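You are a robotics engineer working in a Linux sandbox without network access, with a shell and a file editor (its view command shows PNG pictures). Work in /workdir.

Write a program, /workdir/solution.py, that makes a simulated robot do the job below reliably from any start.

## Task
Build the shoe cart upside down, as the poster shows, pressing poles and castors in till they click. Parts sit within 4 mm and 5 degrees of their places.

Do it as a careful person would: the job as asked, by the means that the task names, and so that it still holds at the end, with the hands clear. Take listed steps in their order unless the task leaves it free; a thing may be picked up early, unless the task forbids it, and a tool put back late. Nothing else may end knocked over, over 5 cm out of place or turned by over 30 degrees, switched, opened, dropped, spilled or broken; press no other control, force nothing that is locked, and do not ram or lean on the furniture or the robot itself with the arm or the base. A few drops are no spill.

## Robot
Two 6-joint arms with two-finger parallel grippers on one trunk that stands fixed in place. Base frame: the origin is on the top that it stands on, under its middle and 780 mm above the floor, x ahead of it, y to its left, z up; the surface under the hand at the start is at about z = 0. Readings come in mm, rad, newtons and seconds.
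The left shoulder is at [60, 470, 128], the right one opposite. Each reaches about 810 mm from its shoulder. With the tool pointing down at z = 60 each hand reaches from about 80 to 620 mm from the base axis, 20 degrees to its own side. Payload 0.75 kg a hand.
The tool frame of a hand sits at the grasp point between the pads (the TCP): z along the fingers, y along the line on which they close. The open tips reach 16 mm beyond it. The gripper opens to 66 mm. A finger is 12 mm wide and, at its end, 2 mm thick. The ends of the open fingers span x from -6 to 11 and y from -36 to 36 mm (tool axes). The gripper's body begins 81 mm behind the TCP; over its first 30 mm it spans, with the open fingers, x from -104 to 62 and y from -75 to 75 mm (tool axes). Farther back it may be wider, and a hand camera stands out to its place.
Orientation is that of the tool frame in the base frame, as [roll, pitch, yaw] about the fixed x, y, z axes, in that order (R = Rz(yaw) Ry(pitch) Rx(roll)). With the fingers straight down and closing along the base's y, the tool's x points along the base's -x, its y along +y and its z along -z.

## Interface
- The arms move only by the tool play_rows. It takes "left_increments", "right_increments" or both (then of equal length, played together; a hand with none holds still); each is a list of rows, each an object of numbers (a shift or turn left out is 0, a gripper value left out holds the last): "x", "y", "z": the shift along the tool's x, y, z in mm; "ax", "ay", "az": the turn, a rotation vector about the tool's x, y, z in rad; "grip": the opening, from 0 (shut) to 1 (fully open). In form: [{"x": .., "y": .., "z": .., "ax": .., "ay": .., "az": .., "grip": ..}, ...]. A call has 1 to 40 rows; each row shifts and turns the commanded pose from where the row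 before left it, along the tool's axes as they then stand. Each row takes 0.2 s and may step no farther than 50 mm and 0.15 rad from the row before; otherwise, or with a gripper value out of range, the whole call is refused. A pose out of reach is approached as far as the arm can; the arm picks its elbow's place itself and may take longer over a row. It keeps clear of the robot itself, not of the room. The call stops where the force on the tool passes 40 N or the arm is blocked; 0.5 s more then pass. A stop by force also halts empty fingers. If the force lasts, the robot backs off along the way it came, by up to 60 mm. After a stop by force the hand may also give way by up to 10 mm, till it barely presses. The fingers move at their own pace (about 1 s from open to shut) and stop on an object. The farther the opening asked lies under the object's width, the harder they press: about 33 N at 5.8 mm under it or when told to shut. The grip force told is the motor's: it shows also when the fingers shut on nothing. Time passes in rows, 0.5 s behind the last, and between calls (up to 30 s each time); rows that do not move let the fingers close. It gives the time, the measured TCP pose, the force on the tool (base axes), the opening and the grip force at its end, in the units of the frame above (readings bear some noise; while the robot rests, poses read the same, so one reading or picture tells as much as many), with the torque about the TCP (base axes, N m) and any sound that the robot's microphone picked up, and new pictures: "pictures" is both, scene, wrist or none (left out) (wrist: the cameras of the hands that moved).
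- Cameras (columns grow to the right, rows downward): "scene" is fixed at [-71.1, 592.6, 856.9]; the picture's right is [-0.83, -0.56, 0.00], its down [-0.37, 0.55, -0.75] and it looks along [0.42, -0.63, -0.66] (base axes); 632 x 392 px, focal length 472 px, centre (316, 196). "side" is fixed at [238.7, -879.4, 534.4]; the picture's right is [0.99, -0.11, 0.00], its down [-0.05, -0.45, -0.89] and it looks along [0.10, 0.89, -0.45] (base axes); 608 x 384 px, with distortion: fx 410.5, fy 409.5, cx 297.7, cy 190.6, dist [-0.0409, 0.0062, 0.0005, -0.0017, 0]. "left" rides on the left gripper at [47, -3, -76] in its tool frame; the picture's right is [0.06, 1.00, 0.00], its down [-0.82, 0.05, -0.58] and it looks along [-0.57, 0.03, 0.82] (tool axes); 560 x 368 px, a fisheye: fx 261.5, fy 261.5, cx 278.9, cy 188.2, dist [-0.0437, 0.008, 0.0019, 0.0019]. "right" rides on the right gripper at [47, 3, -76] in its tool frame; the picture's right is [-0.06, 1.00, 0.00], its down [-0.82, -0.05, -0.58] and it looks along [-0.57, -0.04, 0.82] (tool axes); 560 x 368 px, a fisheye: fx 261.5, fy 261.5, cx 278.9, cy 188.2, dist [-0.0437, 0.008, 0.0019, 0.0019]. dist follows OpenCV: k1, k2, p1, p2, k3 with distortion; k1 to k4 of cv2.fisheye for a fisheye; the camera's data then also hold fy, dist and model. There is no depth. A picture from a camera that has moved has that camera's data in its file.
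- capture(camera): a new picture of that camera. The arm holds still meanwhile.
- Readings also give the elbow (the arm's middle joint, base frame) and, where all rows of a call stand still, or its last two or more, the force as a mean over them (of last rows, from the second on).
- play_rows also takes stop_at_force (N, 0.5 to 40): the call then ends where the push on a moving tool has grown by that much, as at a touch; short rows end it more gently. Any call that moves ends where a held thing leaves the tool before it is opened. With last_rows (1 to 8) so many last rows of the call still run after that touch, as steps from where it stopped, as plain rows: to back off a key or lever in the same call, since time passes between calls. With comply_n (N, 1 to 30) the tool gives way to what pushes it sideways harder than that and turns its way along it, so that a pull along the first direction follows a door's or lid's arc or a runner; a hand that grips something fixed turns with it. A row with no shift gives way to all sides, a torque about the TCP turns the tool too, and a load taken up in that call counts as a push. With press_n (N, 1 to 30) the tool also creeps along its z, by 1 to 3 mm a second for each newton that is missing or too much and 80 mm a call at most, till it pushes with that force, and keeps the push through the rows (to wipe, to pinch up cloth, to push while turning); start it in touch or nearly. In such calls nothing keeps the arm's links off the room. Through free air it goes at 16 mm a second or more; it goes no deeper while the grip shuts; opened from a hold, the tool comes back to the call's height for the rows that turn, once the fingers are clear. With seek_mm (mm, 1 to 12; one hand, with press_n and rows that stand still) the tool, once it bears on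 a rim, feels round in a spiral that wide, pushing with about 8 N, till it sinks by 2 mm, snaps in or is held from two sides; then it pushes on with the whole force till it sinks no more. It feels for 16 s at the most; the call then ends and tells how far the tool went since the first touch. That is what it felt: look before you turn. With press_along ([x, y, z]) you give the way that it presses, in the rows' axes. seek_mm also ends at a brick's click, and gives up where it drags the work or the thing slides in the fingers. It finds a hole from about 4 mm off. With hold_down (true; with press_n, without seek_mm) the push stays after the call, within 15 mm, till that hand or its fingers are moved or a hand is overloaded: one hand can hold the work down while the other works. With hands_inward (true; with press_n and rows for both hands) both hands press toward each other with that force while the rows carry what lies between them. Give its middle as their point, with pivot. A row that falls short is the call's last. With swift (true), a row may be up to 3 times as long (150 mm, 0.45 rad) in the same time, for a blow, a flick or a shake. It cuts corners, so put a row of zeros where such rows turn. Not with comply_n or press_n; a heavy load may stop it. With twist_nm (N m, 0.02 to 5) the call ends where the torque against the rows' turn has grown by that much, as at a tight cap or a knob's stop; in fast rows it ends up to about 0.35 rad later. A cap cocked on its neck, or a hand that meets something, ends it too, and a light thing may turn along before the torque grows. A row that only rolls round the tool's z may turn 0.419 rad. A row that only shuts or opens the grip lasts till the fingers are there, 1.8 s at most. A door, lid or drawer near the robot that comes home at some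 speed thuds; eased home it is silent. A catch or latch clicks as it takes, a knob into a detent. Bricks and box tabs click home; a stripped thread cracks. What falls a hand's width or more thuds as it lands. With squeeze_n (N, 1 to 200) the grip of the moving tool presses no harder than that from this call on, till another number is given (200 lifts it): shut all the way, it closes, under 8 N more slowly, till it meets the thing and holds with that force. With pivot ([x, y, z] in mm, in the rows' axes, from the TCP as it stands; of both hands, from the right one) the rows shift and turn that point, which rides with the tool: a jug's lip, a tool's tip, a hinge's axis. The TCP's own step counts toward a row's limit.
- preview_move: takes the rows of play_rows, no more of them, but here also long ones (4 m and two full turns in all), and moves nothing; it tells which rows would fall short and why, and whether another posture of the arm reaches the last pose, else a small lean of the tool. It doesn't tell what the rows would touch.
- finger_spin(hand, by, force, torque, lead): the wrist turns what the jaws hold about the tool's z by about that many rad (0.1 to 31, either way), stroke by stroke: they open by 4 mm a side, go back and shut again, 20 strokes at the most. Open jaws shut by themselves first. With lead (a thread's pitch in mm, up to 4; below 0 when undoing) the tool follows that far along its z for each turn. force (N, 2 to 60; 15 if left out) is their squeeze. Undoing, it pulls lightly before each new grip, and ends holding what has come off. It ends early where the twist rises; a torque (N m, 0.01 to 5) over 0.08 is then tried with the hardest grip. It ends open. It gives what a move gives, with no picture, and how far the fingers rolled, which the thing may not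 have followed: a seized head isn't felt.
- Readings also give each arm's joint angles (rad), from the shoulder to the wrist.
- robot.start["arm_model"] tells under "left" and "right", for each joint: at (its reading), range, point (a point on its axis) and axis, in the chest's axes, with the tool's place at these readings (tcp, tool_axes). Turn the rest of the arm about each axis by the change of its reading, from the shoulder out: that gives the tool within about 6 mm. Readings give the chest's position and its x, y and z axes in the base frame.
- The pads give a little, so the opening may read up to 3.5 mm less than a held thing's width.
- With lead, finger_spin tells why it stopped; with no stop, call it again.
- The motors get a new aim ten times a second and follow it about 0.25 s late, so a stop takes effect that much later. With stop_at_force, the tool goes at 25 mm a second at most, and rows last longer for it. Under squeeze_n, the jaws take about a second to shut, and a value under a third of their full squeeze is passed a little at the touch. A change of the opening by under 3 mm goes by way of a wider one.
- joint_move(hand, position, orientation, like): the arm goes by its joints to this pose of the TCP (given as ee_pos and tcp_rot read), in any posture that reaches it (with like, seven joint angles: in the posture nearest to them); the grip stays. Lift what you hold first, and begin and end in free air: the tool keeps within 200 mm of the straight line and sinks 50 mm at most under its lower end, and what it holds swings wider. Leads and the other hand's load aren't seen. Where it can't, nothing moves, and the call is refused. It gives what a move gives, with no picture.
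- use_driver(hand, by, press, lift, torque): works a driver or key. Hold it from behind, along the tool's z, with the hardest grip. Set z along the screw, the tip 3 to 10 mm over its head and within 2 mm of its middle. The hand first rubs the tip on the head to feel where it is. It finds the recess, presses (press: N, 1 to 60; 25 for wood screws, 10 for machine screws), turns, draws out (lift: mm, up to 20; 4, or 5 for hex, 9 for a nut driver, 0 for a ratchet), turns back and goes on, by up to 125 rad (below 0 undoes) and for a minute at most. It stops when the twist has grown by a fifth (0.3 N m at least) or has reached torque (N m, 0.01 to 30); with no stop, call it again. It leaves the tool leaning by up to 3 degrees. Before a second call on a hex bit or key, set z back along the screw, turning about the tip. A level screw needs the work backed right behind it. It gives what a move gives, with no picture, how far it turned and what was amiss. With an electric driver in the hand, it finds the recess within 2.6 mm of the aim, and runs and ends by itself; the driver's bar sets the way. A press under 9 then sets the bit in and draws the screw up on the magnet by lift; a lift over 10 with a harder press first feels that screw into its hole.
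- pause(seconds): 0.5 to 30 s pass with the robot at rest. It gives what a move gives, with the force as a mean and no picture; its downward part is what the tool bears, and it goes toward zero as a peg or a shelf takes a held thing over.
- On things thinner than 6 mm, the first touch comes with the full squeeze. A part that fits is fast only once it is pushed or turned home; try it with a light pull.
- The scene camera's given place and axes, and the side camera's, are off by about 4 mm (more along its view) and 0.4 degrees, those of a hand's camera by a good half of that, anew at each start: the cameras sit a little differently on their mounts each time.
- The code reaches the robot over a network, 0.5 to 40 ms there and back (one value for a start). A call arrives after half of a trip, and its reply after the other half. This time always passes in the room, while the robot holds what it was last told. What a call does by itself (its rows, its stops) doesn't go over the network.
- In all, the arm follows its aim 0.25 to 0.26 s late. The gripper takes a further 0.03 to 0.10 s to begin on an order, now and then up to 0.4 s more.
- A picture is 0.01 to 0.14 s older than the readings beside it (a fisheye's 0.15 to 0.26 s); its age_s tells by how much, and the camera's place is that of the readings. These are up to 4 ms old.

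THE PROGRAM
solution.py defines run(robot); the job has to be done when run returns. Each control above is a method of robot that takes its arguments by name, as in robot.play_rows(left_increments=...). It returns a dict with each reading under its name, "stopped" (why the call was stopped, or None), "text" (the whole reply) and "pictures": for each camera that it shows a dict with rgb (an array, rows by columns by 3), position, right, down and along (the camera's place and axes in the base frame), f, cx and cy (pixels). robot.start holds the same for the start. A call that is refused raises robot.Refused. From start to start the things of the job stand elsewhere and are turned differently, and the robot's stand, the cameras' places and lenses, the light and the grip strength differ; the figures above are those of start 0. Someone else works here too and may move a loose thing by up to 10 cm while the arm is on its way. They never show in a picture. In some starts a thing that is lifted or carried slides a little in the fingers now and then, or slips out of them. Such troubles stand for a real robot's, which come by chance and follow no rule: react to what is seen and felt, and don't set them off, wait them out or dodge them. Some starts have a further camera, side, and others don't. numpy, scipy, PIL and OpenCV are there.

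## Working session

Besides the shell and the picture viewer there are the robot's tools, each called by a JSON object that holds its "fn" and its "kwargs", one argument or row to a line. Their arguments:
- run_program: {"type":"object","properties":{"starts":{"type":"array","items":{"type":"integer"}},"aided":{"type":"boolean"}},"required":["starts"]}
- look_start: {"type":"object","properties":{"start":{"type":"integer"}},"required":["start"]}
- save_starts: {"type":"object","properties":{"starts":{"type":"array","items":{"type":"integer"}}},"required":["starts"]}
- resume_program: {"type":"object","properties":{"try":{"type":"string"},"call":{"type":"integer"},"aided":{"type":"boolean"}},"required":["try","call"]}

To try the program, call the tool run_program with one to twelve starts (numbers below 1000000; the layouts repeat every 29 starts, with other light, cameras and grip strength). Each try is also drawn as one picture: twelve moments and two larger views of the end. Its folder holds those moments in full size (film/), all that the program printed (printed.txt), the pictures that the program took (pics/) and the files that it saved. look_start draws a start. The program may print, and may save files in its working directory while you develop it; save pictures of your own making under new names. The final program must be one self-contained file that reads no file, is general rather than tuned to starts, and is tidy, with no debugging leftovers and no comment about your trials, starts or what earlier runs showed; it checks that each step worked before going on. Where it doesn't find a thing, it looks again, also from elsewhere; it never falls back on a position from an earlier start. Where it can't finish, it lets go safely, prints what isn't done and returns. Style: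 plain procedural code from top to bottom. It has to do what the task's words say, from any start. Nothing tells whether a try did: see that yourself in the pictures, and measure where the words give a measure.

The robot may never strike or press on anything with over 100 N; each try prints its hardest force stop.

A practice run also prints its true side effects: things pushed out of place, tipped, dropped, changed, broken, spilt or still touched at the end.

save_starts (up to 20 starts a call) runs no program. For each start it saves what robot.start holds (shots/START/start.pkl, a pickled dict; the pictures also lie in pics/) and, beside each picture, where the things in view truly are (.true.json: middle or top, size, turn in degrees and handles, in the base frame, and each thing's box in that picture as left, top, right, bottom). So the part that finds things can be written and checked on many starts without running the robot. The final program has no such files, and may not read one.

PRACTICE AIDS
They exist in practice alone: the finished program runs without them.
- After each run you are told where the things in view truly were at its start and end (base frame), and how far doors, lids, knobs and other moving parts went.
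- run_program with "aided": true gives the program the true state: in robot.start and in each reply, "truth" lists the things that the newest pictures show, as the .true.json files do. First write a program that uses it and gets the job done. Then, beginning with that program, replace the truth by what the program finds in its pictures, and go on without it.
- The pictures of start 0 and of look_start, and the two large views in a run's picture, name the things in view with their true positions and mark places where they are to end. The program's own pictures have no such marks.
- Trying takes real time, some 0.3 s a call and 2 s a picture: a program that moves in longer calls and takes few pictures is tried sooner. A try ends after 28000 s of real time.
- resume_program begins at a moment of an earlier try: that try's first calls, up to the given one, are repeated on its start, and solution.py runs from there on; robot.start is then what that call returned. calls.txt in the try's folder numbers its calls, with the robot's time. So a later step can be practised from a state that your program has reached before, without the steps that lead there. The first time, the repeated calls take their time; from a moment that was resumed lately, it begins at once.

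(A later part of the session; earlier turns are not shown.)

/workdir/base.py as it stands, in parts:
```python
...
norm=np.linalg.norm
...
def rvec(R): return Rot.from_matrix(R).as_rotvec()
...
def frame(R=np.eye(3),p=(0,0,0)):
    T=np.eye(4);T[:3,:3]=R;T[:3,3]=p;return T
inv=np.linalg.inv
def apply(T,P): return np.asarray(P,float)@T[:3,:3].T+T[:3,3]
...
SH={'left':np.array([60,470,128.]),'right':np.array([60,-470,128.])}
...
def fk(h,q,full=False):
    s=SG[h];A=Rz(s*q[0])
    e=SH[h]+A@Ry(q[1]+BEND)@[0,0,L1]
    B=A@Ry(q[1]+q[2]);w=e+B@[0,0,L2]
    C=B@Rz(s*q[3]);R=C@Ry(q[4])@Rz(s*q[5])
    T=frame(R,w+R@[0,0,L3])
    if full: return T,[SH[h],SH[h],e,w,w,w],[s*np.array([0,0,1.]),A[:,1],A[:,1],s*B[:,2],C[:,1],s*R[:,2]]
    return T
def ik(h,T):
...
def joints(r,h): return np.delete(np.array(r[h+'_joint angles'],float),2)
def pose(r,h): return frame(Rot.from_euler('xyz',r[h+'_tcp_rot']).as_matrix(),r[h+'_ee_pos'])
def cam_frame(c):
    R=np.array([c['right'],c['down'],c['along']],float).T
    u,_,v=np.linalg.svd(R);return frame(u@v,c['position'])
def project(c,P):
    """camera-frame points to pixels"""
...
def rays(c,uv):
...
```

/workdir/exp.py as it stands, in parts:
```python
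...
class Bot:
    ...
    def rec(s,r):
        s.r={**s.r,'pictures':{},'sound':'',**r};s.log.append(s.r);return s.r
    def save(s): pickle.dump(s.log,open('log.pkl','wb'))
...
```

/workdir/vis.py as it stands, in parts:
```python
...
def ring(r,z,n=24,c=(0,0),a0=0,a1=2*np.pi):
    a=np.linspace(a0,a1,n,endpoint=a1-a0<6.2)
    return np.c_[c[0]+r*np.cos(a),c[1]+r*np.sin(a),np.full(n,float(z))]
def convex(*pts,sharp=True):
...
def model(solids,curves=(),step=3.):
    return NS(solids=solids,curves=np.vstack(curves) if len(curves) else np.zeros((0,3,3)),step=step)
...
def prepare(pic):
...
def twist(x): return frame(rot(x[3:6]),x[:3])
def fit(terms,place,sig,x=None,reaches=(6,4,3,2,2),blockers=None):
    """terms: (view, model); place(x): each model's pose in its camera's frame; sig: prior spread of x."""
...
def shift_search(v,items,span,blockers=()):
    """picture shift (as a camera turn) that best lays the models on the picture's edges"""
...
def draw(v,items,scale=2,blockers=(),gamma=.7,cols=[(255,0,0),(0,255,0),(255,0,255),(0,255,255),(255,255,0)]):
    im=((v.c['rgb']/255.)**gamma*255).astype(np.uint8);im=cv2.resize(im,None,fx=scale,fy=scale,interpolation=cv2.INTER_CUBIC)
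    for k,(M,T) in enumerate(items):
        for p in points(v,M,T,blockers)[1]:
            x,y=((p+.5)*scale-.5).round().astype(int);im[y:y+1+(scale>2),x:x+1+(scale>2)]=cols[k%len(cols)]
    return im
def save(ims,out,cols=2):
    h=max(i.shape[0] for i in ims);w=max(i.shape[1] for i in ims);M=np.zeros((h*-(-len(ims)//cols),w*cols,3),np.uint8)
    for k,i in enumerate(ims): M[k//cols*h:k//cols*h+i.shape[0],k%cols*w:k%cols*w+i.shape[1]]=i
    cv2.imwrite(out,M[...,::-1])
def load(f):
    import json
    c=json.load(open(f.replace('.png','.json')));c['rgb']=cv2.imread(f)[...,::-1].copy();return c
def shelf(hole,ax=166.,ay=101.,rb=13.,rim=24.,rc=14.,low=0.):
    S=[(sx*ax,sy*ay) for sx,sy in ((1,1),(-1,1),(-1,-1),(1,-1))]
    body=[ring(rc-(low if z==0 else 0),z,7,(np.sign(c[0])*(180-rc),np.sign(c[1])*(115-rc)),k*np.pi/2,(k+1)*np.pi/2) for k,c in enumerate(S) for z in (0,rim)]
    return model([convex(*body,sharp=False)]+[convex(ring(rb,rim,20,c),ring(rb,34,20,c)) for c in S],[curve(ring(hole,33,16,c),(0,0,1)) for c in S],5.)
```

{"fn": "run_program", "kwargs": {
  "starts": [0,6,9]
}}

```text
start 0: the program ran to its end; ended at 117 s after 96 calls; force stops 0; side effects: none; picture: runs/007_start0/film.png
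truly, at the start (base frame, mm): white cart shelf middle [385.0, 5.0, 17.0], turned 0.0 degrees; blue cart shelf middle [385.0, 270.0, 17.0], turned 0.0 degrees; castor sleeve middle [315.0, -223.0, 25.0], turned 162.0 degrees; castor sleeve middle [177.0, -271.0, 11.0], turned 90.0 degrees; castor sleeve middle [597.0, -322.0, 11.0], turned 113.0 degrees; castor sleeve middle [576.0, -291.0, 11.0], turned 171.0 degrees; cart pole middle [385.0, -273.0, 28.0], turned -90.0 degrees; castor middle [269.0, -173.0, 35.0], turned -90.0 degrees; cart pole middle [385.0, -313.0, 28.0], turned -90.0 degrees; castor middle [189.0, -200.0, 21.0], turned 178.0 degrees; cart pole middle [385.0, -353.0, 28.0], turned -90.0 degrees; castor middle [591.0, -206.0, 8.0], turned 172.0 degrees; cart pole middle [385.0, -393.0, 28.0], turned -90.0 degrees; castor middle [442.0, -174.0, 33.0], turned 19.0 degrees; lid of the brown polish middle [280.0, -480.0, 16.0], turned -80.0 degrees; sponge middle [290.0, 500.0, 16.0]
truly, at the end (base frame, mm): white cart shelf middle [385.0, 5.0, 17.0], turned 0.0 degrees; blue cart shelf middle [385.0, 270.0, 17.0], turned 0.0 degrees; castor sleeve middle [315.0, -223.0, 25.0], turned 162.0 degrees; castor sleeve middle [177.0, -271.0, 11.0], turned 90.0 degrees; castor sleeve middle [597.0, -322.0, 11.0], turned 113.0 degrees; castor sleeve middle [576.0, -291.0, 11.0], turned 171.0 degrees; cart pole middle [385.0, -273.0, 28.0], turned -90.0 degrees; castor middle [269.0, -173.0, 35.0], turned -90.0 degrees; cart pole middle [385.0, -313.0, 28.0], turned -90.0 degrees; castor middle [189.0, -200.0, 21.0], turned 178.0 degrees; cart pole middle [385.0, -353.0, 28.0], turned -90.0 degrees; castor middle [591.0, -206.0, 8.0], turned 172.0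 degrees; cart pole middle [385.0, -393.0, 28.0], turned -90.0 degrees; castor middle [442.0, -174.0, 33.0], turned 19.0 degrees; lid of the brown polish middle [280.0, -480.0, 16.0], turned -80.0 degrees; sponge middle [290.0, 500.0, 16.0]
truly, parts that move: first cart wheel pair turns from 0 (shut) to 360 (open) degrees: -0 at the start, -0 to -0 on the way, -0 at the end; fourth cart wheel pair turns from 0 (shut) to 360 (open) degrees: -1.2 at the start, -1.2 to -1.2 on the way, -1.2 at the end; spray bottle trigger turns from 0 (shut) to 20 (open) degrees: -0 at the start, -0 to -0 on the way, -0 at the end; second cart wheel pair turns from 0 (shut) to 360 (open) degrees: 0.8 at the start, 0.8 to 0.8 on the way, 0.8 at the end; third cart wheel pair turns from 0 (shut) to 360 (open) degrees: 44 at the start, 44 to 44 on the way, 44 at the end

start 6: the program ran to its end; ended at 114 s after 96 calls; force stops 0; side effects: none; picture: runs/007_start6/film.png
truly, at the start (base frame, mm): white cart shelf middle [385.0, 5.0, 17.0], turned 0.0 degrees; blue cart shelf middle [385.0, 270.0, 17.0], turned 0.0 degrees; castor sleeve middle [504.0, -212.0, 25.0], turned 80.0 degrees; castor sleeve middle [434.0, -223.0, 25.0], turned 89.0 degrees; castor sleeve middle [181.0, -150.0, 11.0], turned 92.0 degrees; castor sleeve middle [620.0, -152.0, 17.0], turned -41.0 degrees; cart pole middle [385.0, -273.0, 28.0], turned -90.0 degrees; castor middle [269.0, -173.0, 35.0], turned -90.0 degrees; cart pole middle [385.0, -313.0, 28.0], turned -90.0 degrees; castor middle [354.0, -173.0, 35.0], turned -90.0 degrees; cart pole middle [385.0, -353.0, 28.0], turned -90.0 degrees; castor middle [439.0, -173.0, 35.0], turned -90.0 degrees; cart pole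 middle [385.0, -393.0, 28.0], turned -90.0 degrees; castor middle [673.0, -128.0, 11.0], turned -74.0 degrees; sponge middle [290.0, 500.0, 16.0]; spray bottle trigger middle [616.0, 462.0, 225.0], turned to -0.0 degrees (shut 0.0, open 20.0)
truly, at the end (base frame, mm): white cart shelf middle [385.0, 5.0, 17.0], turned 0.0 degrees; blue cart shelf middle [385.0, 270.0, 17.0], turned 0.0 degrees; castor sleeve middle [504.0, -212.0, 25.0], turned 80.0 degrees; castor sleeve middle [434.0, -223.0, 25.0], turned 89.0 degrees; castor sleeve middle [181.0, -150.0, 11.0], turned 92.0 degrees; castor sleeve middle [620.0, -152.0, 17.0], turned -41.0 degrees; cart pole middle [385.0, -273.0, 28.0], turned -90.0 degrees; castor middle [269.0, -173.0, 35.0], turned -90.0 degrees; cart pole middle [385.0, -313.0, 28.0], turned -90.0 degrees; castor middle [354.0, -173.0, 35.0], turned -90.0 degrees; cart pole middle [385.0, -353.0, 28.0], turned -90.0 degrees; castor middle [439.0, -173.0, 35.0], turned -90.0 degrees; cart pole middle [385.0, -393.0, 28.0], turned -90.0 degrees; castor middle [673.0, -128.0, 11.0], turned -74.0 degrees; sponge middle [290.0, 500.0, 16.0]; spray bottle trigger middle [616.0, 462.0, 225.0], turned to -0.0 degrees (shut 0.0, open 20.0)
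truly, parts that move: spray bottle trigger turns from 0 (shut) to 20 (open) degrees: -0 at the start, -0 to -0 on the way, -0 at the end; first cart wheel pair turns from 0 (shut) to 360 (open) degrees: -0 at the start, -0 to -0 on the way, -0 at the end; second cart wheel pair turns from 0 (shut) to 360 (open) degrees: -0 at the start, -0 to -0 on the way, -0 at the end; third cart wheel pair turns from 0 (shut) to 360 (open) degrees: -0 at the start, -0 to -0 on the way, -0 at the end; middle drawer of the bench slides from 0 (shut) to 360 (open) mm: 0 at the start, 0 to 0 on the way, 0 at the end

start 9: the program ran to its end; ended at 115 s after 96 calls; force stops 0; side effects: none; picture: runs/007_start9/film.png
truly, at the start (base frame, mm): white cart shelf middle [385.0, 5.0, 17.0], turned 0.0 degrees; blue cart shelf middle [385.0, 270.0, 17.0], turned 0.0 degrees; castor sleeve middle [174.0, -214.0, 11.0], turned 91.0 degrees; castor sleeve middle [350.0, -215.0, 25.0], turned 0.0 degrees; castor sleeve middle [608.0, -123.0, 17.0], turned -9.0 degrees; castor sleeve middle [436.0, -147.0, 25.0], turned -115.0 degrees; cart pole middle [385.0, -273.0, 28.0], turned -90.0 degrees; castor middle [277.0, -207.0, 26.0], turned -3.0 degrees; cart pole middle [385.0, -313.0, 28.0], turned -90.0 degrees; castor middle [354.0, -173.0, 35.0], turned -90.0 degrees; cart pole middle [385.0, -353.0, 28.0], turned -90.0 degrees; castor middle [620.0, -223.0, 8.0], turned -11.0 degrees; cart pole middle [385.0, -393.0, 28.0], turned -90.0 degrees; castor middle [458.0, -223.0, 16.0], turned -115.0 degrees; sponge middle [290.0, 500.0, 16.0]; spray bottle trigger middle [616.0, 462.0, 225.0], turned to -0.0 degrees (shut 0.0, open 20.0)
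truly, at the end (base frame, mm): white cart shelf middle [385.0, 5.0, 17.0], turned 0.0 degrees; blue cart shelf middle [385.0, 270.0, 17.0], turned 0.0 degrees; castor sleeve middle [174.0, -214.0, 11.0], turned 91.0 degrees; castor sleeve middle [350.0, -215.0, 25.0], turned 0.0 degrees; castor sleeve middle [608.0, -123.0, 17.0], turned -9.0 degrees; castor sleeve middle [436.0, -147.0, 25.0], turned -115.0 degrees; cart pole middle [385.0, -273.0, 28.0], turned -90.0 degrees; castor middle [277.0, -207.0, 26.0], turned -3.0 degrees; cart pole middle [385.0, -313.0, 28.0], turned -90.0 degrees; castor middle [354.0, -173.0, 35.0], turned -90.0 degrees; cart pole middle [385.0, -353.0, 28.0], turned -90.0 degrees; castor middle [620.0, -223.0, 8.0], turned -11.0 degrees; cart pole middle [385.0, -393.0, 28.0], turned -90.0 degrees; castor middle [458.0, -223.0, 16.0], turned -115.0 degrees; sponge middle [290.0, 500.0, 16.0]; spray bottle trigger middle [616.0, 462.0, 225.0], turned to -0.0 degrees (shut 0.0, open 20.0)
truly, parts that move: spray bottle trigger turns from 0 (shut) to 20 (open) degrees: -0 at the start, -0 to -0 on the way, -0 at the end; second cart wheel pair turns from 0 (shut) to 360 (open) degrees: -0 at the start, -0 to -0 on the way, -0 at the end; first cart wheel pair turns from 0 (shut) to 360 (open) degrees: -2.3 at the start, -2.3 to -2.3 on the way, -2.3 at the end; fourth cart wheel pair turns from 0 (shut) to 360 (open) degrees: -0.6 at the start, -0.6 to -0.6 on the way, -0.6 at the end
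```

```bash
cd /workdir; grep -c . runs/007_start0/out.txt; grep -i -e refus -e differ runs/007_start*/out.txt | cut -c1-250; cat > t2.py <<'E'
from vis import *
L=pickle.load(open('runs/007_start6/log.pkl','rb'))
ims=[]
for i in (2,4,7):
    c=L[i]['pictures']['right'];print(L[i]['right_finger_gap'],(inv(pose(L[i],'right'))@cam_frame(c)).round(4))
    im=((c['rgb']/255.)**.5*255).astype(np.uint8);im=cv2.resize(im[100:,:],None,fx=2,fy=2,interpolation=cv2.INTER_CUBIC)
    for x in range(0,560,20):
        im[:,x*2,0]=np.maximum(im[:,x*2,0],140); 
        if x%40==0: cv2.putText(im,str(x),(x*2+2,12),0,.4,(255,0,0))
    for y in range(100,368,20):
        im[(y-100)*2,:,0]=np.maximum(im[(y-100)*2,:,0],140);cv2.putText(im,str(y),(2,(y-100)*2+12),0,.4,(255,255,0))
    ims.append(im)
save(ims,'v/a.png',1)
for r in L:
    if 'left' in r['pictures']: print((inv(pose(r,'left'))@cam_frame(r['pictures']['left'])).round(4));break
E
timeout 100 python3 t2.py | tail -9
```

```text
50
 [ 0.00000e+00  0.00000e+00  0.00000e+00  1.00000e+00]]
0.0 [[-5.96000e-02 -8.16500e-01 -5.74200e-01  4.70181e+01]
 [ 9.98200e-01 -4.81000e-02 -3.52000e-02  2.50230e+00]
 [ 1.10000e-03 -5.75300e-01  8.18000e-01 -7.56954e+01]
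 [ 0.00000e+00  0.00000e+00  0.00000e+00  1.00000e+00]]
[[ 5.98000e-02 -8.15400e-01 -5.75800e-01  4.68263e+01]
 [ 9.98200e-01  4.92000e-02  3.39000e-02 -2.75320e+00]
 [ 7.00000e-04 -5.76800e-01  8.16900e-01 -7.56786e+01]
 [ 0.00000e+00  0.00000e+00  0.00000e+00  1.00000e+00]]
```

View /workdir/v/a.png

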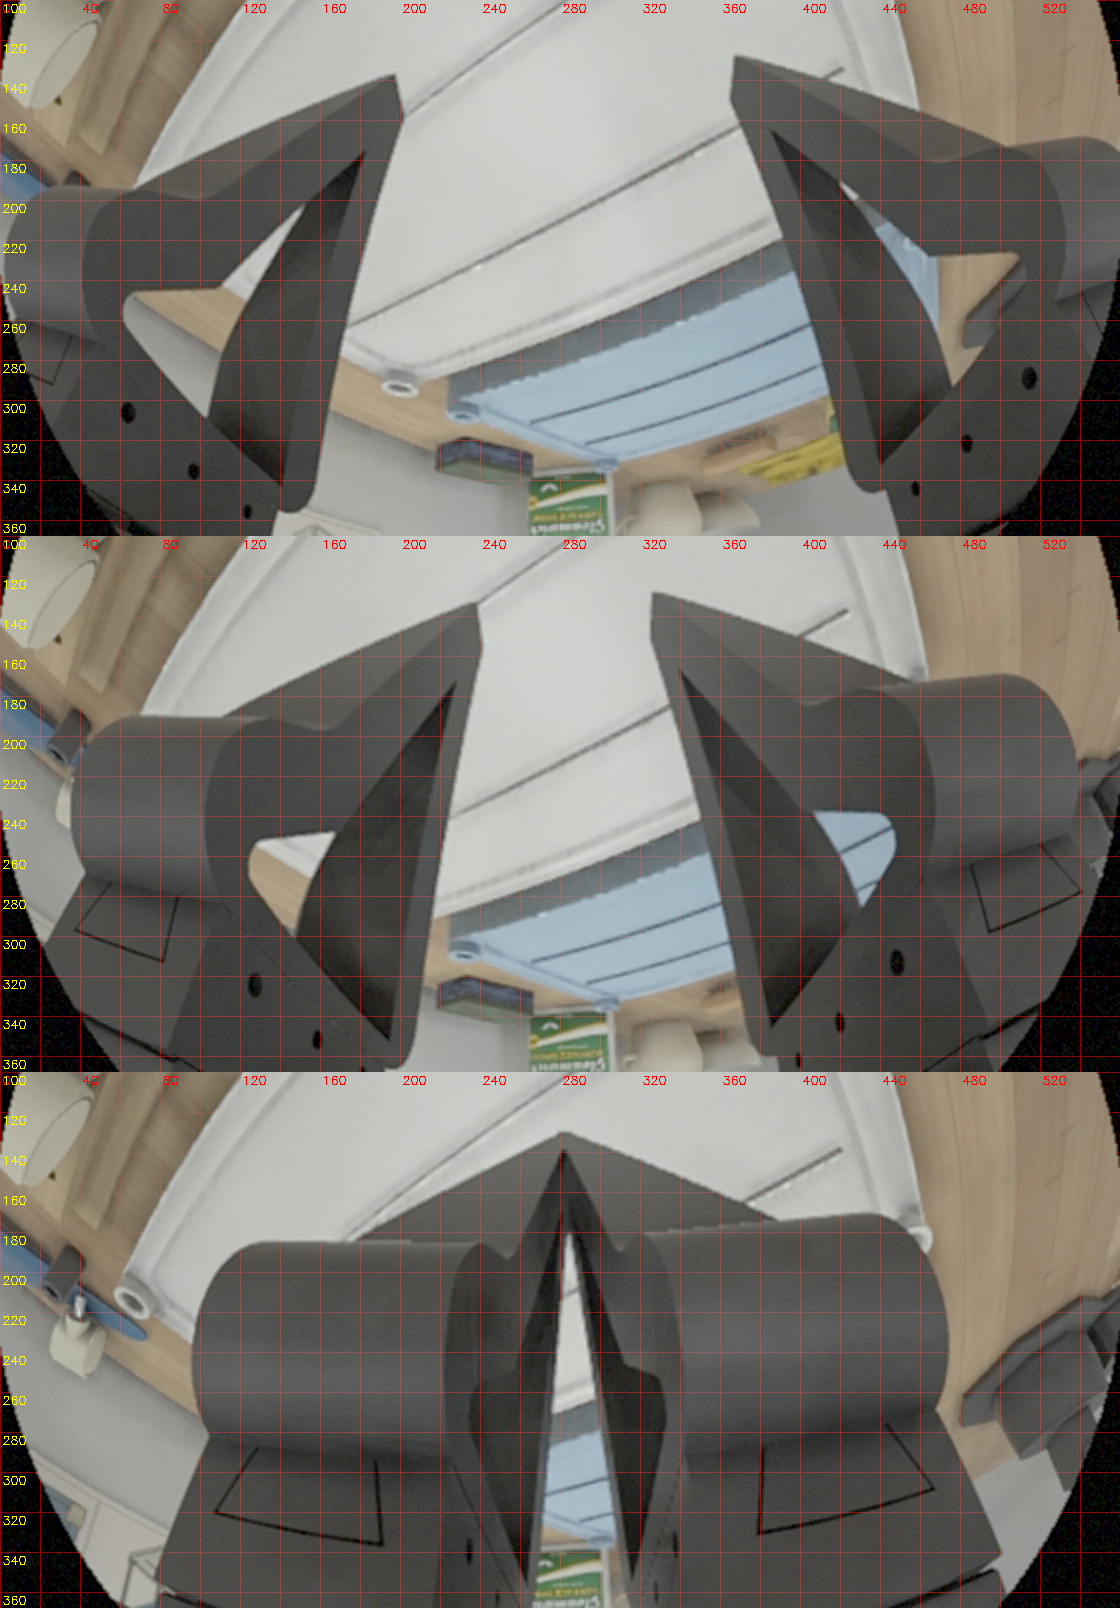

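```bash
cd /workdir; cat > t2.py <<'E'
from vis import *
L=pickle.load(open('runs/007_start6/log.pkl','rb'))
c=L[2]['pictures']['right'];C=inv(pose(L[2],'right'))@cam_frame(c)
def tri(obs):
    A=np.zeros((3,3));b=np.zeros(3)
    for g,uv in obs:
        d=C[:3,:3]@rays(c,uv);o=C[:3,3]-[0,g/2,0];M=np.eye(3)-np.outer(d,d);A+=M;b+=M@o
    return np.linalg.solve(A,b).round(1)
for nm,l66,l33,r66,r33 in [('tip near',(197,137),(237,134),(367,128),(327,128)),('tip far',(202,158),(241,156),(365,149),(326,151)),
   ('tri apex',(182,176),(227,173),(385,165),(339,166)),('tri base',(141,342),(194,352),(439,331),(383,345)),
   ('notch',(100,199),(160,196),(466,181),(402,185)),('hole1',(64,306),(127,324),(514,289),(448,313)),('win corner',(111,243),(167,248),(468,228),(407,238)),('win low',(103,308),(147,298),(476,292),(430,285))]:
    print(nm,tri([(-66,l66),(-32.8,l33)]),tri([(66,r66),(32.8,r33)]))
for nm,l33,l0,r33,r0 in [('sq outer',(38,297),(107,321),(540,278),(466,310)),('sq inner',(81,312),(191,337),(494,298),(379,331)),('cyl outer low',(45,272),(104,284),(535,252),(468,270))]:
    print(nm,tri([(-32.8,l33),(0,l0)]),tri([(32.8,r33),(0,r0)]))
for uv in [(140,185),(96,240),(235,185),(220,235),(430,171),(473,230),(325,182),(340,235),(232,260),(264,345),(315,345),(331,260),(281,140),(284,181)]:
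    d=C[:3,:3]@rays(c,uv);print(uv,[(C[:3,3]+d*(x-C[0,3])/d[0]).round(1) for x in (20,)],[(C[:3,3]+d*(z-C[2,3])/d[2]).round(1) for z in (-35,)])
E
timeout 100 python3 t2.py
```

```text
tip near [ 8.5 -0.1 17.8] [ 8.2  2.2 19.2]
tip far [-0.8  0.4 16.9] [-0.9  1.8 17.7]
tri apex [ 2.8 -1.5 -1.8] [ 3.3  3.  -1.9]
tri base [-17.1  -7.2 -55.2] [-14.8   7.5 -55.7]
notch [ 20.4  -6.1 -38. ] [ 20.5   7.3 -38.2]
hole1 [ 13.1  -7.4 -62. ] [ 13.4   9.3 -62.1]
win corner [  8.5  -8.  -40.4] [ 11.4   8.7 -43.3]
win low [ -2.3 -14.  -50.6] [ -2.1  16.4 -50.2]
sq outer [ 21.9 -20.3 -65.6] [ 22.4  22.1 -65.8]
sq inner [ 22.6  -8.3 -65.8] [ 22.4  10.8 -65.7]
cyl outer low [ 20.4 -24.8 -59.5] [ 22.7  24.7 -60.9]
(140, 185) [array([ 20. , -30.1, -32.9])] [array([ 21.4, -28.5, -35. ])]
(96, 240) [array([ 20. , -32.5, -50.1])] [array([  3.7, -53.3, -35. ])]
(235, 185) [array([ 20. ,  -7.8, -34.9])] [array([ 20.1,  -7.7, -35. ])]
(220, 235) [array([ 20. ,  -8.3, -48.1])] [array([  6.9, -13.4, -35. ])]
(430, 171) [array([ 20. ,  33.2, -32.9])] [array([ 21.3,  31.7, -35. ])]
(473, 230) [array([ 20. ,  33.1, -51.5])] [array([  1.1,  54.7, -35. ])]
(325, 182) [array([ 20. ,   9.1, -35.4])] [array([ 19.7,   9.2, -35. ])]
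(340, 235) [array([ 20. ,   9.4, -49.1])] [array([  5.3,  13.3, -35. ])]
(232, 260) [array([ 20. ,  -5.8, -53. ])] [array([ -2. , -12.3, -35. ])]
(264, 345) [array([ 20. ,  -1. , -65.3])] [array([-63.3, -10.9, -35. ])]
(315, 345) [array([ 20. ,   4.4, -65.5])] [array([-65.7,  11.2, -35. ])]
(331, 260) [array([ 20. ,   7.5, -53.7])] [array([ -3.5,  12. , -35. ])]
(281, 140) [array([ 20. ,   1. , -15.9])] [array([ 28.7,   1.4, -35. ])]
(284, 181) [array([ 20. ,   1.5, -34.4])] [array([ 20.4,   1.5, -35. ])]
```

```bash
cd /workdir; cat >> vis.py <<'E'
FINGER=[np.array([(8.4,0,17),(-1.5,0,17),(8.4,1.5,17),(-1.5,1.5,17),(21,6,-38),(21,21,-38),(-19,6.5,-57),(-19,22,-57),(10,6,-60)]),
        np.vstack([(ring(12,y,12)+[14,-48,0])[:,[0,2,1]] for y in (7.5,30)]),
        np.array([(x,y,z) for x in (-19,23) for y in (7,28) for z in (-57,-75)],float)]
def fingers(gap): return [P*[1,s,1]+[0,s*gap/2,0] for s in (1,-1) for P in FINGER]
def cover(v,pieces,T,grow=3):
    m=np.zeros(v.ok.shape,np.uint8);f=np.linspace(0,1,5)[:,None,None,None]
    for P in pieces:
        Q=apply(T,(P[:,None]*f+P[None]*(1-f)).reshape(-1,3))
        cv2.fillConvexPoly(m,cv2.convexHull(project(v.c,Q).round().astype(np.int32)),1)
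    return cv2.dilate(m,cv2.getStructuringElement(cv2.MORPH_ELLIPSE,(2*grow+1,)*2))>0
def wrist(r,h):
    v=prepare(r['pictures'][h]);v.mount=inv(pose(r,h))@v.T
    v.ok[cover(v,fingers(r[h+'_finger_gap']),inv(v.mount),5)]=0
    return v
E
cat > t2.py <<'E'
from vis import *
ims=[]
for s in (6,0):
  L=pickle.load(open(f'runs/007_start{s}/log.pkl','rb'))
  for h in SH:
    for r in [r for r in L[1:] if h in r['pictures']][0:6:2]:
        v=wrist(r,h);im=draw(v,[],1);m=cover(v,fingers(r[h+'_finger_gap']),inv(v.mount),0).astype(np.uint8)
        im[(m-cv2.erode(m,np.ones((3,3))))>0]=(255,0,0);ims.append(im[100:])
save(ims,'v/a.png',3)
E
timeout 100 python3 t2.py
```

```text
(no output)
```

View /workdir/v/a.png

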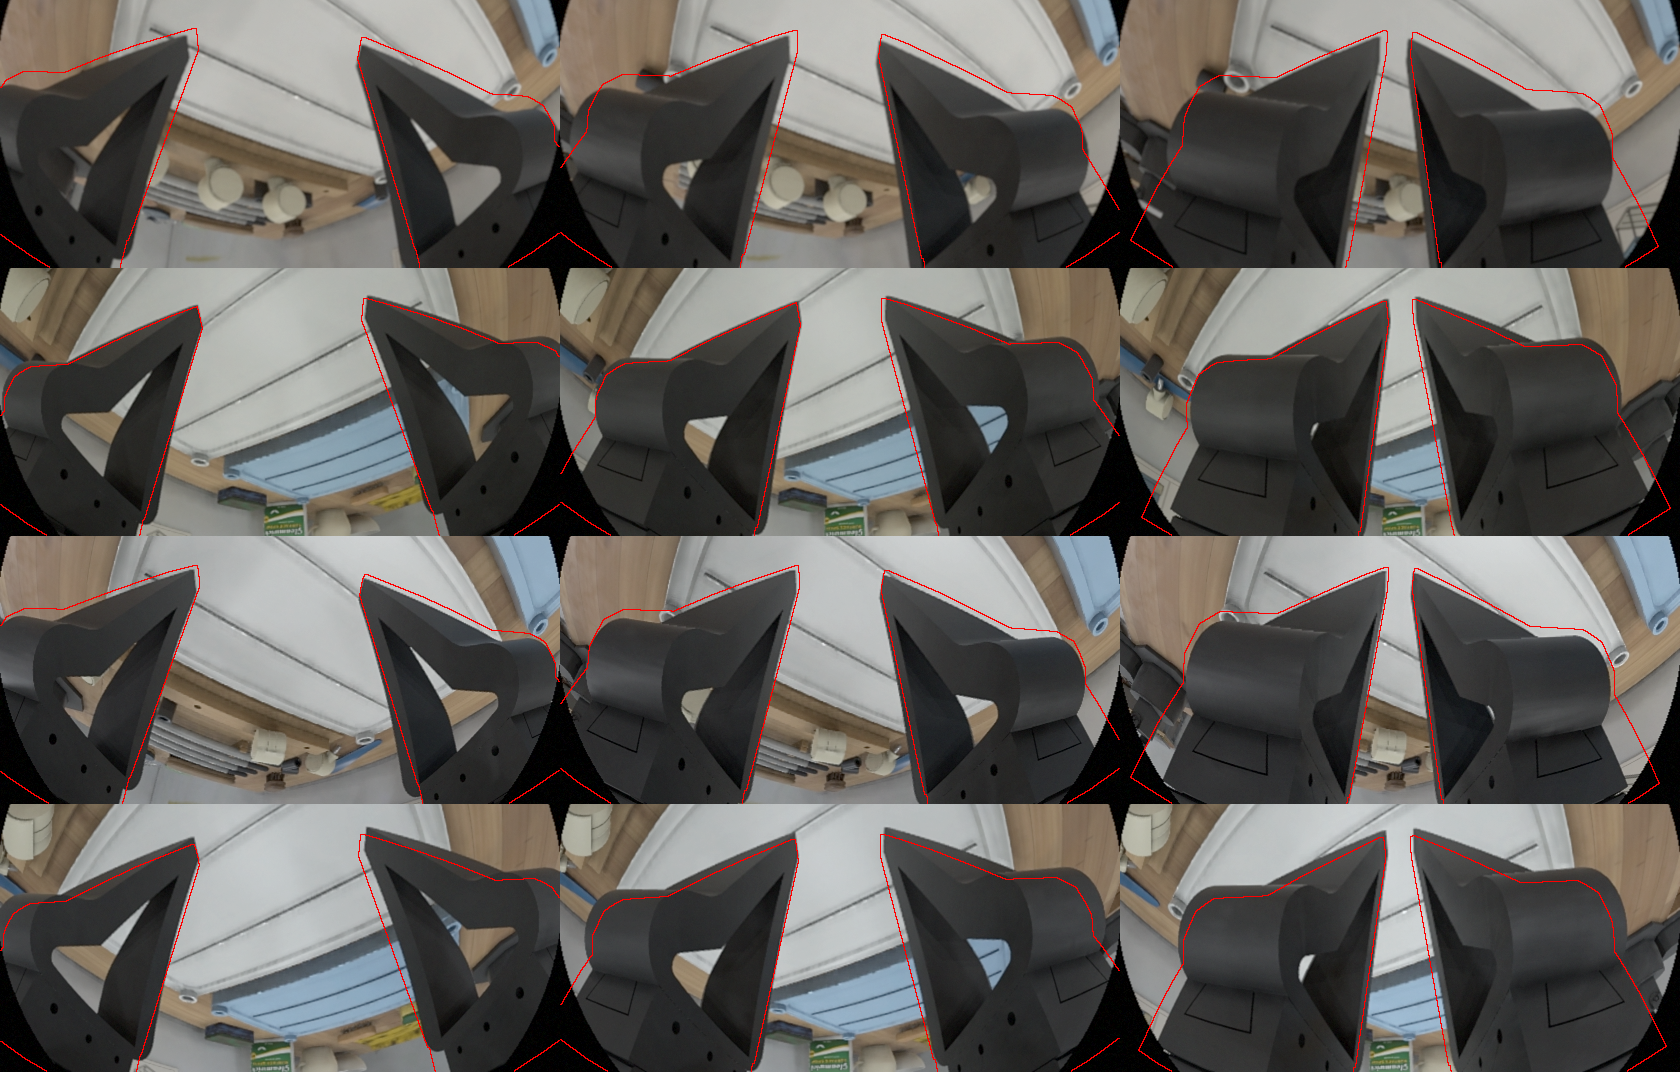

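```bash
cd /workdir; cat >> vis.py <<'E'
def mount_of(r,h):
    v=prepare(r['pictures'][h]);m=inv(pose(r,h))@v.T
    M=model([convex(P,sharp=False) for P in fingers(r[h+'_finger_gap'])]);v.ok[cover(v,[P for k,P in enumerate(fingers(r[h+'_finger_gap'])) if k%3],inv(m),12)]=0
    pl=lambda x:[inv(frame(p=x)@m)]
    best=max((fit([(v,M)],pl,[1.5]*3,x0,(5,4,3,2,2)) for x0 in [(0,0,0),(2,0,0),(-2,0,0),(0,2,0),(0,-2,0)]),key=lambda F:F.score)
    return best
E
cat > t3.py <<'E'
from vis import *
import sys
W,B=shelf(8.7),shelf(6.5)
TW,TB=frame(p=(385,5,0)),frame(p=(385,270,0))
out=[]
for s in map(int,sys.argv[1:]):
  L=pickle.load(open(f'runs/007_start{s}/log.pkl','rb'))
  for h in SH:
    Rs=[r for r in L[1:] if h in r['pictures']]
    Fs=[mount_of(r,h) for r in Rs[:8]];print(s,h,[(F.x.round(1).tolist(),round(F.score,2)) for F in Fs[::2]])
    mo=np.median([F.x for F in Fs],0)
    for r in Rs[6:]:
        v=prepare(r['pictures'][h]);m=frame(p=mo)@inv(pose(r,h))@v.T
        v.ok[cover(v,fingers(r[h+'_finger_gap']),inv(m),4)]=0
        C=inv(pose(r,h)@m)
        w,sc=shift_search(v,[(W,C@TW),(B,C@TB)],.13)
        pl=lambda x:[twist(x)@C@TW,twist(x)@C@TB]
        F=fit([(v,W),(v,B)],pl,[15]*3+[.1]*3,np.r_[0,0,0,w],(10,8,6,4,3,2,2))
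        tool=inv(twist(F.x)@C)@inv(m)
        out.append(dict(s=s,h=h,q=joints(r,h),read=pose(r,h),true=tool,score=F.score,F=r[h+'_wrist_force'],Tq=r[h+'_wrist_torque'],m=m,cov=F.cov,C=twist(F.x)@C))
pickle.dump(out,open(f'cal{sys.argv[1]}.pkl','wb'))
E
export OMP_NUM_THREADS=1 OPENBLAS_NUM_THREADS=1; (timeout 200 python3 t3.py 0 9 & timeout 200 python3 t3.py 6; wait); python3 -c "
from vis import *
np.set_printoptions(suppress=True,linewidth=200)
for o in pickle.load(open('cal6.pkl','rb'))[14:]:
    E=inv(o['read'])@o['true'];print(o['q'].round(2),(o['true']-o['read'])[:3,3].round(1),np.degrees(rvec(E[:3,:3])).round(1),round(o['score'],2))
"
```

```text
6 left [([2.3, 1.8, 0.7], np.float64(0.44)), ([1.9, 1.9, 0.8], np.float64(0.5)), ([2.0, 2.0, 0.8], np.float64(0.67)), ([1.6, 2.1, 0.9], np.float64(0.45))]
6 right [([-0.9, -1.0, 0.2], np.float64(0.55)), ([-0.8, -1.2, -0.2], np.float64(0.58)), ([-0.9, -1.0, -0.4], np.float64(0.72)), ([-1.1, -1.7, -0.3], np.float64(0.52))]
0 left [([1.6, 0.6, 0.7], np.float64(0.52)), ([1.5, 0.8, 0.6], np.float64(0.56)), ([1.3, 0.6, 0.5], np.float64(0.7)), ([1.3, 0.1, 0.5], np.float64(0.52))]
0 right [([-2.7, -0.8, -0.7], np.float64(0.45)), ([-2.2, -0.9, -0.7], np.float64(0.54)), ([-2.7, -1.2, -0.3], np.float64(0.61)), ([-2.3, -0.7, -0.8], np.float64(0.44))]
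9 left [([2.2, 0.4, -0.1], np.float64(0.46)), ([1.7, 0.1, 0.6], np.float64(0.48)), ([1.6, -0.3, 0.7], np.float64(0.59)), ([1.7, 0.3, -0.1], np.float64(0.45))]
9 right [([1.6, 1.2, -0.2], np.float64(0.52)), ([1.5, 1.0, 0.2], np.float64(0.52)), ([1.6, 1.5, 0.5], np.float64(0.68)), ([1.5, 1.0, 0.2], np.float64(0.49))]
[ 0.21 -0.29  1.49  0.34  1.6  -1.6 ] [ 1.6  3.1 -3.7] [-1.6 -0.4  3.3] 0.65
[ 0.34 -0.04  1.26  0.4   1.52 -2.46] [-2.9 -3.4 -2.2] [-1.  -1.2  4.1] 0.72
[ 1.22  0.01  1.62 -0.07  1.17  0.45] [ 3.  -3.7 -2.1] [0.5 1.7 3. ] 0.76
[ 0.33  0.47  1.2   0.58  1.61 -1.78] [-2.6 -0.3  0.8] [-1.6 -0.   3.6] 0.62
[0.64 0.23 1.   0.44 1.87 0.15] [ 2.4 -2.8 -3. ] [-0.2  1.5  2. ] 0.75
[ 1.27  0.34  0.72 -0.52  1.92 -0.96] [ 3.8 -4.8 -5.6] [-2.3  0.   3.9] 0.79
[ 0.8  -0.28  1.95  0.15  0.97 -0.32] [ 3.  -1.2 -1.1] [-0.9  1.9  2.4] 0.72
[0.14 0.49 1.08 1.13 1.68 1.62] [-4.6 -0.5  0.1] [ 1.3 -0.4  1.9] 0.69
[ 0.78 -0.54  2.08  0.43  1.    1.17] [ 3.4 -0.1 -1.5] [1.6 1.2 4.2] 0.72
[ 1.16 -0.11  1.65 -0.13  1.4   0.06] [ 2.6 -4.8 -0.9] [-1.   1.4  4.3] 0.75
[ 0.14 -0.16  1.61  0.81  1.22  2.94] [-3.3  2.3 -4.2] [ 0.5 -1.8  2.2] 0.69
[ 0.43  0.33  1.52 -2.46 -1.33  1.58] [11.4  3.2  1.3] [ 1.8 -0.6  3.1] 0.61
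[ 0.5   0.33  1.51 -2.66 -1.33  2.  ] [ 8.7  3.1 -0.7] [ 1.2 -1.6  2.6] 0.62
[ 0.25  0.36  1.51 -2.2  -1.55  2.81] [ 8.9  2.6 -2.3] [ 1.3 -1.5  1.3] 0.59
[ 0.73  0.26  1.19 -3.   -1.59  1.96] [ 9.1  5.1 -1.4] [ 0.7 -1.7  4.1] 0.74
[ 0.25 -0.41  1.84 -2.74 -1.44  1.92] [13.6  6.2  0.6] [ 1.  -0.6  2.2] 0.64
[ 0.65 -0.44  1.78 -2.98 -1.44  2.75] [13.6  1.7  0.2] [-0.2 -1.8  2.7] 0.68
[ 1.23  0.34  1.09 -0.2   1.29  2.13] [ 3.9 -4.7 -3.3] [ 1.  -0.7  3.1] 0.79
[ 1.32 -0.07  1.68 -0.32  1.21  0.79] [ 4.4 -3.3 -1.6] [0.7 1.5 3.7] 0.74
[ 1.14 -0.3   2.11 -0.71  0.62 -1.76] [ 6.1 -3.4 -4. ] [-1.7 -0.5  3.8] 0.75
[ 0.45 -0.08  2.03 -2.12 -1.18 -2.76] [12.7  3.1  0.2] [-1.5 -1.4  3.5] 0.73
[-0.3  -0.35  2.45 -1.78 -1.51 -1.91] [10.9  1.1 -5. ] [-1.  -1.   1.6] 0.59
[ 0.35 -0.42  1.57  0.33  1.76 -0.74] [ 3.5 -1.4 -3.5] [-1.2  1.   2.7] 0.65
[1.13 0.16 1.25 0.09 1.45 0.94] [ 4.1 -6.  -2.1] [1.  1.5 2.7] 0.75
```

```bash
cd /workdir; cat > t4.py <<'E'
from vis import *
from scipy.optimize import least_squares
np.set_printoptions(suppress=True,linewidth=200,precision=2)
O=pickle.load(open('cal0.pkl','rb'))+pickle.load(open('cal6.pkl','rb'))
def grav(h,q):
    T,pts,ax=fk(h,q,True)
    cs=[(.8,(pts[1]+pts[2])/2,1),(.7,(pts[2]+pts[3])/2,2),(1.0,apply(T,[-10,0,-110]),5)]
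    return np.array([sum(m*np.cross(c-pts[j],[0,0,-9.81e-3])@ax[j] for m,c,k in cs if k>=j) for j in range(6)])
def run(name,sig,f):
    sig=np.array(sig);print(name)
    for s in (0,6,9):
      for h in SH:
        S=[o for o in O if o['s']==s and o['h']==h and o['score']>.55]
        for o in S: o['g']=grav(h,o['q'])
        def res(x,raw=False):
            R=[]
            for o in S:
                E=o['true']@inv(f(h,o,x*sig));T=o['true']
                R.append(np.r_[T[:3,3]-apply(inv(E),T[:3,3]),np.degrees(rvec(T[:3,:3].T@E[:3,:3]@T[:3,:3]))])
            R=np.array(R)
            return R if raw else np.r_[(R/[1,1,1,.3,.3,.3]).ravel(),x]
        x=least_squares(res,np.zeros(len(sig)),loss='soft_l1').x;R=res(x,True)
        print(s,h.ljust(5),len(S),'rms',np.sqrt((R**2).mean(0)),'|',np.where(sig<.5,np.degrees(x*sig),x*sig))
        for o,r in zip(S,R): o['res']=r;o['fit']=f(h,o,x*sig)
if __name__=='__main__':
  run('offsets',[.01,.01,.01,.04,.04,.04],lambda h,o,x:fk(h,o['q']+x[:6]))
  run('+grav',[.01,.01,.01,.04,.04,.04]+[.003,.003,.02,.02],lambda h,o,x:fk(h,o['q']+x[:6]+np.r_[0,x[6:10],0]*o['g']))
  run('+grav+tool',[.01,.01,.01,.04,.04,.04]+[.003,.003,.02,.02]+[3,3,3,.01,.01],lambda h,o,x:fk(h,o['q']+x[:6]+np.r_[0,x[6:10],0]*o['g'])@twist(np.r_[x[10:15],0]))
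  run('+grav+tool+base',[.01,.01,.01,.04,.04,.04]+[.003,.003,.02,.02]+[3,3,3,.01,.01]+[3,3,3,.005,.005],lambda h,o,x:twist(np.r_[x[15:20],0])@fk(h,o['q']+x[:6]+np.r_[0,x[6:10],0]*o['g'])@twist(np.r_[x[10:15],0]))
  for o in O:
    if o['s']==6 and o['h']=='right' and 'res' in o:
        S=ik('right',o['true']);S2=ik('right',o['fit'])
        if S and S2:
            q=min(S,key=lambda q:norm(q-o['q']));q2=min(S2,key=lambda q:norm(q-o['q']));print(o['q'],np.degrees(q-q2),o['res'])
E
timeout 280 python3 t4.py
```

```text
offsets
0 left  12 rms [2.29 3.31 2.05 0.55 0.46 0.41] | [-2.29  0.92 -0.88  4.08  2.41 -0.6 ]
0 right 24 rms [2.57 2.09 1.91 0.36 0.51 0.63] | [-0.89  0.58 -0.32  1.77  1.09 -1.22]
6 left  14 rms [4.03 2.7  3.11 0.64 0.61 0.74] | [ 0.54 -0.59  1.68 -0.14 -2.65 -0.64]
6 right 24 rms [2.81 2.6  1.8  0.51 0.45 0.79] | [-0.44  0.63 -0.63  0.44  1.68  2.57]
9 left  13 rms [1.66 1.31 1.92 0.65 0.7  0.43] | [-1.82  0.16 -0.93  3.18  2.13  0.02]
9 right 24 rms [2.07 3.68 2.03 0.47 0.44 0.89] | [ 1.5   0.91 -0.93 -4.56  1.19 -2.7 ]
+grav
0 left  12 rms [1.63 2.86 1.9  0.47 0.68 0.41] | [-2.33  1.03 -0.15  3.9   2.38 -0.63 -0.   -0.19 -1.73  0.06]
0 right 24 rms [1.82 1.98 1.78 0.39 0.51 0.67] | [-0.85  1.27 -0.16  1.54  1.19 -1.2  -0.12 -0.04 -0.71 -0.88]
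6 left  14 rms [4.08 2.5  2.82 0.62 0.63 0.8 ] | [ 0.48 -0.96  1.61  0.05 -2.66 -0.72  0.05  0.03  0.68 -0.46]
6 right 24 rms [2.12 2.69 1.37 0.53 0.49 0.83] | [-0.46  1.31 -0.02  0.34  1.74  2.54 -0.11 -0.16 -0.27 -0.44]
9 left  13 rms [1.04 1.24 2.1  0.65 0.73 0.43] | [-1.85 -0.11 -0.41  3.23  2.13 -0.    0.05 -0.18  0.14  1.83]
9 right 24 rms [1.93 3.52 1.63 0.49 0.47 0.93] | [ 1.49  1.5  -0.22 -4.59  1.19 -2.73 -0.1  -0.18 -0.27 -0.05]
+grav+tool
0 left  12 rms [2.12 1.21 1.94 0.4  0.57 0.43] | [-2.48  0.37 -0.18  4.01  2.62 -0.69  0.07 -0.22 -0.85  1.94 -0.73  2.12  3.25 -0.25 -0.24]
0 right 24 rms [1.67 1.67 1.37 0.38 0.33 0.6 ] | [-0.98  0.78 -0.06  1.66  1.13 -1.21 -0.09 -0.05 -0.04  0.06 -1.71  0.09  2.59 -0.09 -0.36]
6 left  14 rms [2.27 2.34 2.41 0.35 0.39 0.6 ] | [ 0.16 -1.32  0.85  0.31 -1.86 -0.81  0.03  0.07  1.46  0.29 -3.96 -0.64  7.87 -0.36 -0.09]
6 right 24 rms [1.99 1.6  1.3  0.58 0.43 0.73] | [-0.52  0.58  0.03  0.46  1.65  2.57 -0.07 -0.17  0.43  0.82 -1.53 -1.01  4.35 -0.16 -0.04]
9 left  13 rms [1.02 1.02 2.16 0.54 0.49 0.41] | [-1.69  0.05 -0.18  3.17  1.9   0.03  0.05 -0.14 -0.19  0.88  1.09  0.43 -3.12 -0.17 -0.36]
9 right 24 rms [1.06 2.89 1.51 0.39 0.34 0.81] | [ 1.44  0.76 -0.67 -4.58  1.16 -2.75 -0.06 -0.05  0.39  0.78 -2.32 -0.21  4.3  -0.31 -0.06]
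+grav+tool+base
0 left  12 rms [1.3  0.91 1.71 0.3  0.38 0.42] | [-1.59  0.24  0.12  4.06  2.6   0.05 -0.01 -0.14 -0.05  0.89 -1.63  0.49  1.61 -0.27 -0.18  6.89  2.94 -0.98 -0.06  0.05]
0 right 24 rms [1.22 1.48 1.22 0.3  0.3  0.62] | [-0.54  0.72  0.01  1.71  1.09 -0.86 -0.07 -0.06  0.23 -0.04 -2.45  0.22  4.88 -0.07 -0.34  2.74 -3.7   1.98  0.01 -0.05]
6 left  14 rms [1.34 1.09 2.   0.39 0.28 0.52] | [-0.11  0.19 -0.11 -0.09 -1.76 -1.02 -0.03 -0.06  0.06  0.56 -2.98  0.67  5.57 -0.34 -0.17 -8.68  0.18 -0.59  0.03  0.23]
6 right 24 rms [1.38 1.38 1.22 0.41 0.28 0.79] | [-0.09  0.17 -0.04  0.46  1.64  2.79 -0.05 -0.08  0.67  0.19 -1.95 -0.53  5.69 -0.05 -0.08  2.12 -2.67  2.83 -0.09  0.4 ]
9 left  13 rms [0.89 0.98 1.96 0.37 0.31 0.44] | [-1.03  0.18 -0.16  3.16  1.86  0.59 -0.03 -0.13  0.25  0.55  0.37 -0.53 -2.68 -0.23 -0.32  2.4   3.49  1.17 -0.05  0.31]
9 right 24 rms [1.02 2.68 1.44 0.33 0.3  0.83] | [ 1.32  0.22 -0.29 -4.48  1.17 -2.89 -0.05 -0.05  0.46  0.5  -1.65 -0.1   4.39 -0.23 -0.16  0.04  0.94 -0.17 -0.34  0.28]
[ 0.21 -0.29  1.49  0.34  1.59 -1.59] [ 0.3  -0.05  0.21  0.11 -0.53  0.59] [ 0.43  2.2  -0.26  0.28 -0.21  0.37]
[ 0.34 -0.04  1.26  0.4   1.52 -2.46] [-0.27 -0.68  0.37 -0.01  0.11  1.07] [-2.38 -2.86  2.3   0.1   0.27  1.19]
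[ 1.22  0.01  1.62 -0.07  1.17  0.45] [ 0.44  0.14 -0.17 -0.64  0.46  0.53] [-1.34 -0.14 -0.35  0.6   0.14 -0.12]
[ 0.33  0.47  1.2   0.58  1.61 -1.78] [ 0.18  0.06 -0.23 -0.33  0.24  1.08] [-0.53  0.27  0.12 -0.25  0.33  0.86]
[0.64 0.23 1.   0.44 1.87 0.15] [-0.03  0.38 -0.29  0.01  0.03 -0.78] [ 1.47  0.79 -1.36 -0.    0.11 -0.71]
[ 1.27  0.34  0.72 -0.52  1.92 -0.96] [-0.23  0.14  0.19  0.52 -0.03  1.19] [ 0.42  0.46 -2.65 -0.52 -0.09  1.07]
[ 0.8  -0.28  1.95  0.15  0.97 -0.32] [ 0.04  0.22 -0.58 -0.41  0.92 -0.42] [ 0.16 -0.8   0.89  0.12  0.64 -0.73]
[0.14 0.49 1.08 1.13 1.68 1.62] [ 0.04 -0.49  0.52 -0.18 -0.19 -0.69] [-1.52 -0.11  0.95 -0.16 -0.16 -0.66]
[ 0.79 -0.54  2.08  0.43  1.    1.17] [-0.2   0.4  -0.68  0.24  0.67  0.98] [0.67 0.74 1.84 0.25 0.28 1.15]
[ 1.16 -0.11  1.65 -0.13  1.4   0.06] [-0.04 -0.35  0.14  0.34  0.05  1.2 ] [-1.38 -0.9   1.24 -0.33 -0.12  1.32]
[ 0.14 -0.16  1.61  0.81  1.22  2.94] [-0.05 -0.43  0.75  0.3   0.03 -0.95] [-2.85 -0.09 -1.29  0.22 -0.18 -0.61]
[ 0.43  0.33  1.52 -2.46 -1.33  1.58] [-0.31  0.13 -0.35  0.22 -0.38  0.09] [ 1.58 -1.13  1.37 -0.04 -0.27  0.25]
[ 0.5   0.33  1.51 -2.66 -1.33  2.  ] [-0.25 -0.27  0.55  0.62  0.07 -0.72] [-1.32 -0.89  0.24 -0.31 -0.48 -0.2 ]
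[ 0.25  0.36  1.51 -2.2  -1.55  2.81] [ 0.27 -0.37  0.14 -0.79  0.06 -1.06] [-2.08 -0.11 -0.02  0.81  0.25 -1.45]
[ 0.73  0.26  1.19 -3.   -1.59  1.96] [-0.37  0.28 -0.25  0.64 -0.41  0.83] [ 0.49 -0.57 -0.65 -0.6  -0.38  1.2 ]
[ 0.25 -0.41  1.84 -2.74 -1.44  1.92] [ 0.62  0.51 -0.48 -0.25 -0.02 -0.03] [ 1.09  2.83 -0.04 -0.24  0.18 -0.61]
[ 0.65 -0.44  1.78 -2.98 -1.45  2.75] [-1.26 -0.11  0.39  0.8   0.02 -1.58] [ 1.96 -3.37 -1.35 -0.3  -0.1  -0.25]
[ 1.23  0.34  1.09 -0.2   1.29  2.13] [ 0.39  0.27 -0.18 -0.99 -0.19  0.52] [ 0.25  1.83 -0.37 -0.6  -0.56 -0.11]
[ 1.32 -0.07  1.68 -0.32  1.21  0.79] [ 0.45  0.34 -0.46 -0.43  0.53  0.96] [-1.34  1.32  0.46  0.4  -0.03  0.44]
[ 1.14 -0.3   2.11 -0.71  0.62 -1.76] [ 0.33 -0.11  0.14 -0.82  0.17  0.98] [-0.78 -0.08  0.5  -0.04  0.32  0.09]
[ 0.45 -0.08  2.03 -2.12 -1.18 -2.76] [-0.12 -0.02 -0.15  0.55 -0.08  0.5 ] [ 1.03  0.73  2.39 -0.57  0.15  0.67]
[-0.3  -0.35  2.45 -1.78 -1.51 -1.91] [ 0.29  0.72 -0.36 -0.2  -0.37 -1.64] [ 0.4   1.01 -1.07  0.77 -0.16 -1.38]
[ 0.35 -0.42  1.57  0.33  1.76 -0.74] [-0.32  0.02  0.23 -0.06 -0.43 -0.5 ] [ 2.05 -0.87 -1.08  0.27 -0.16 -0.11]
[1.13 0.16 1.25 0.09 1.45 0.94] [-0.14  0.25 -0.36 -0.01  0.59 -0.25] [ 0.81 -0.88 -0.33  0.41  0.23 -0.12]
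```

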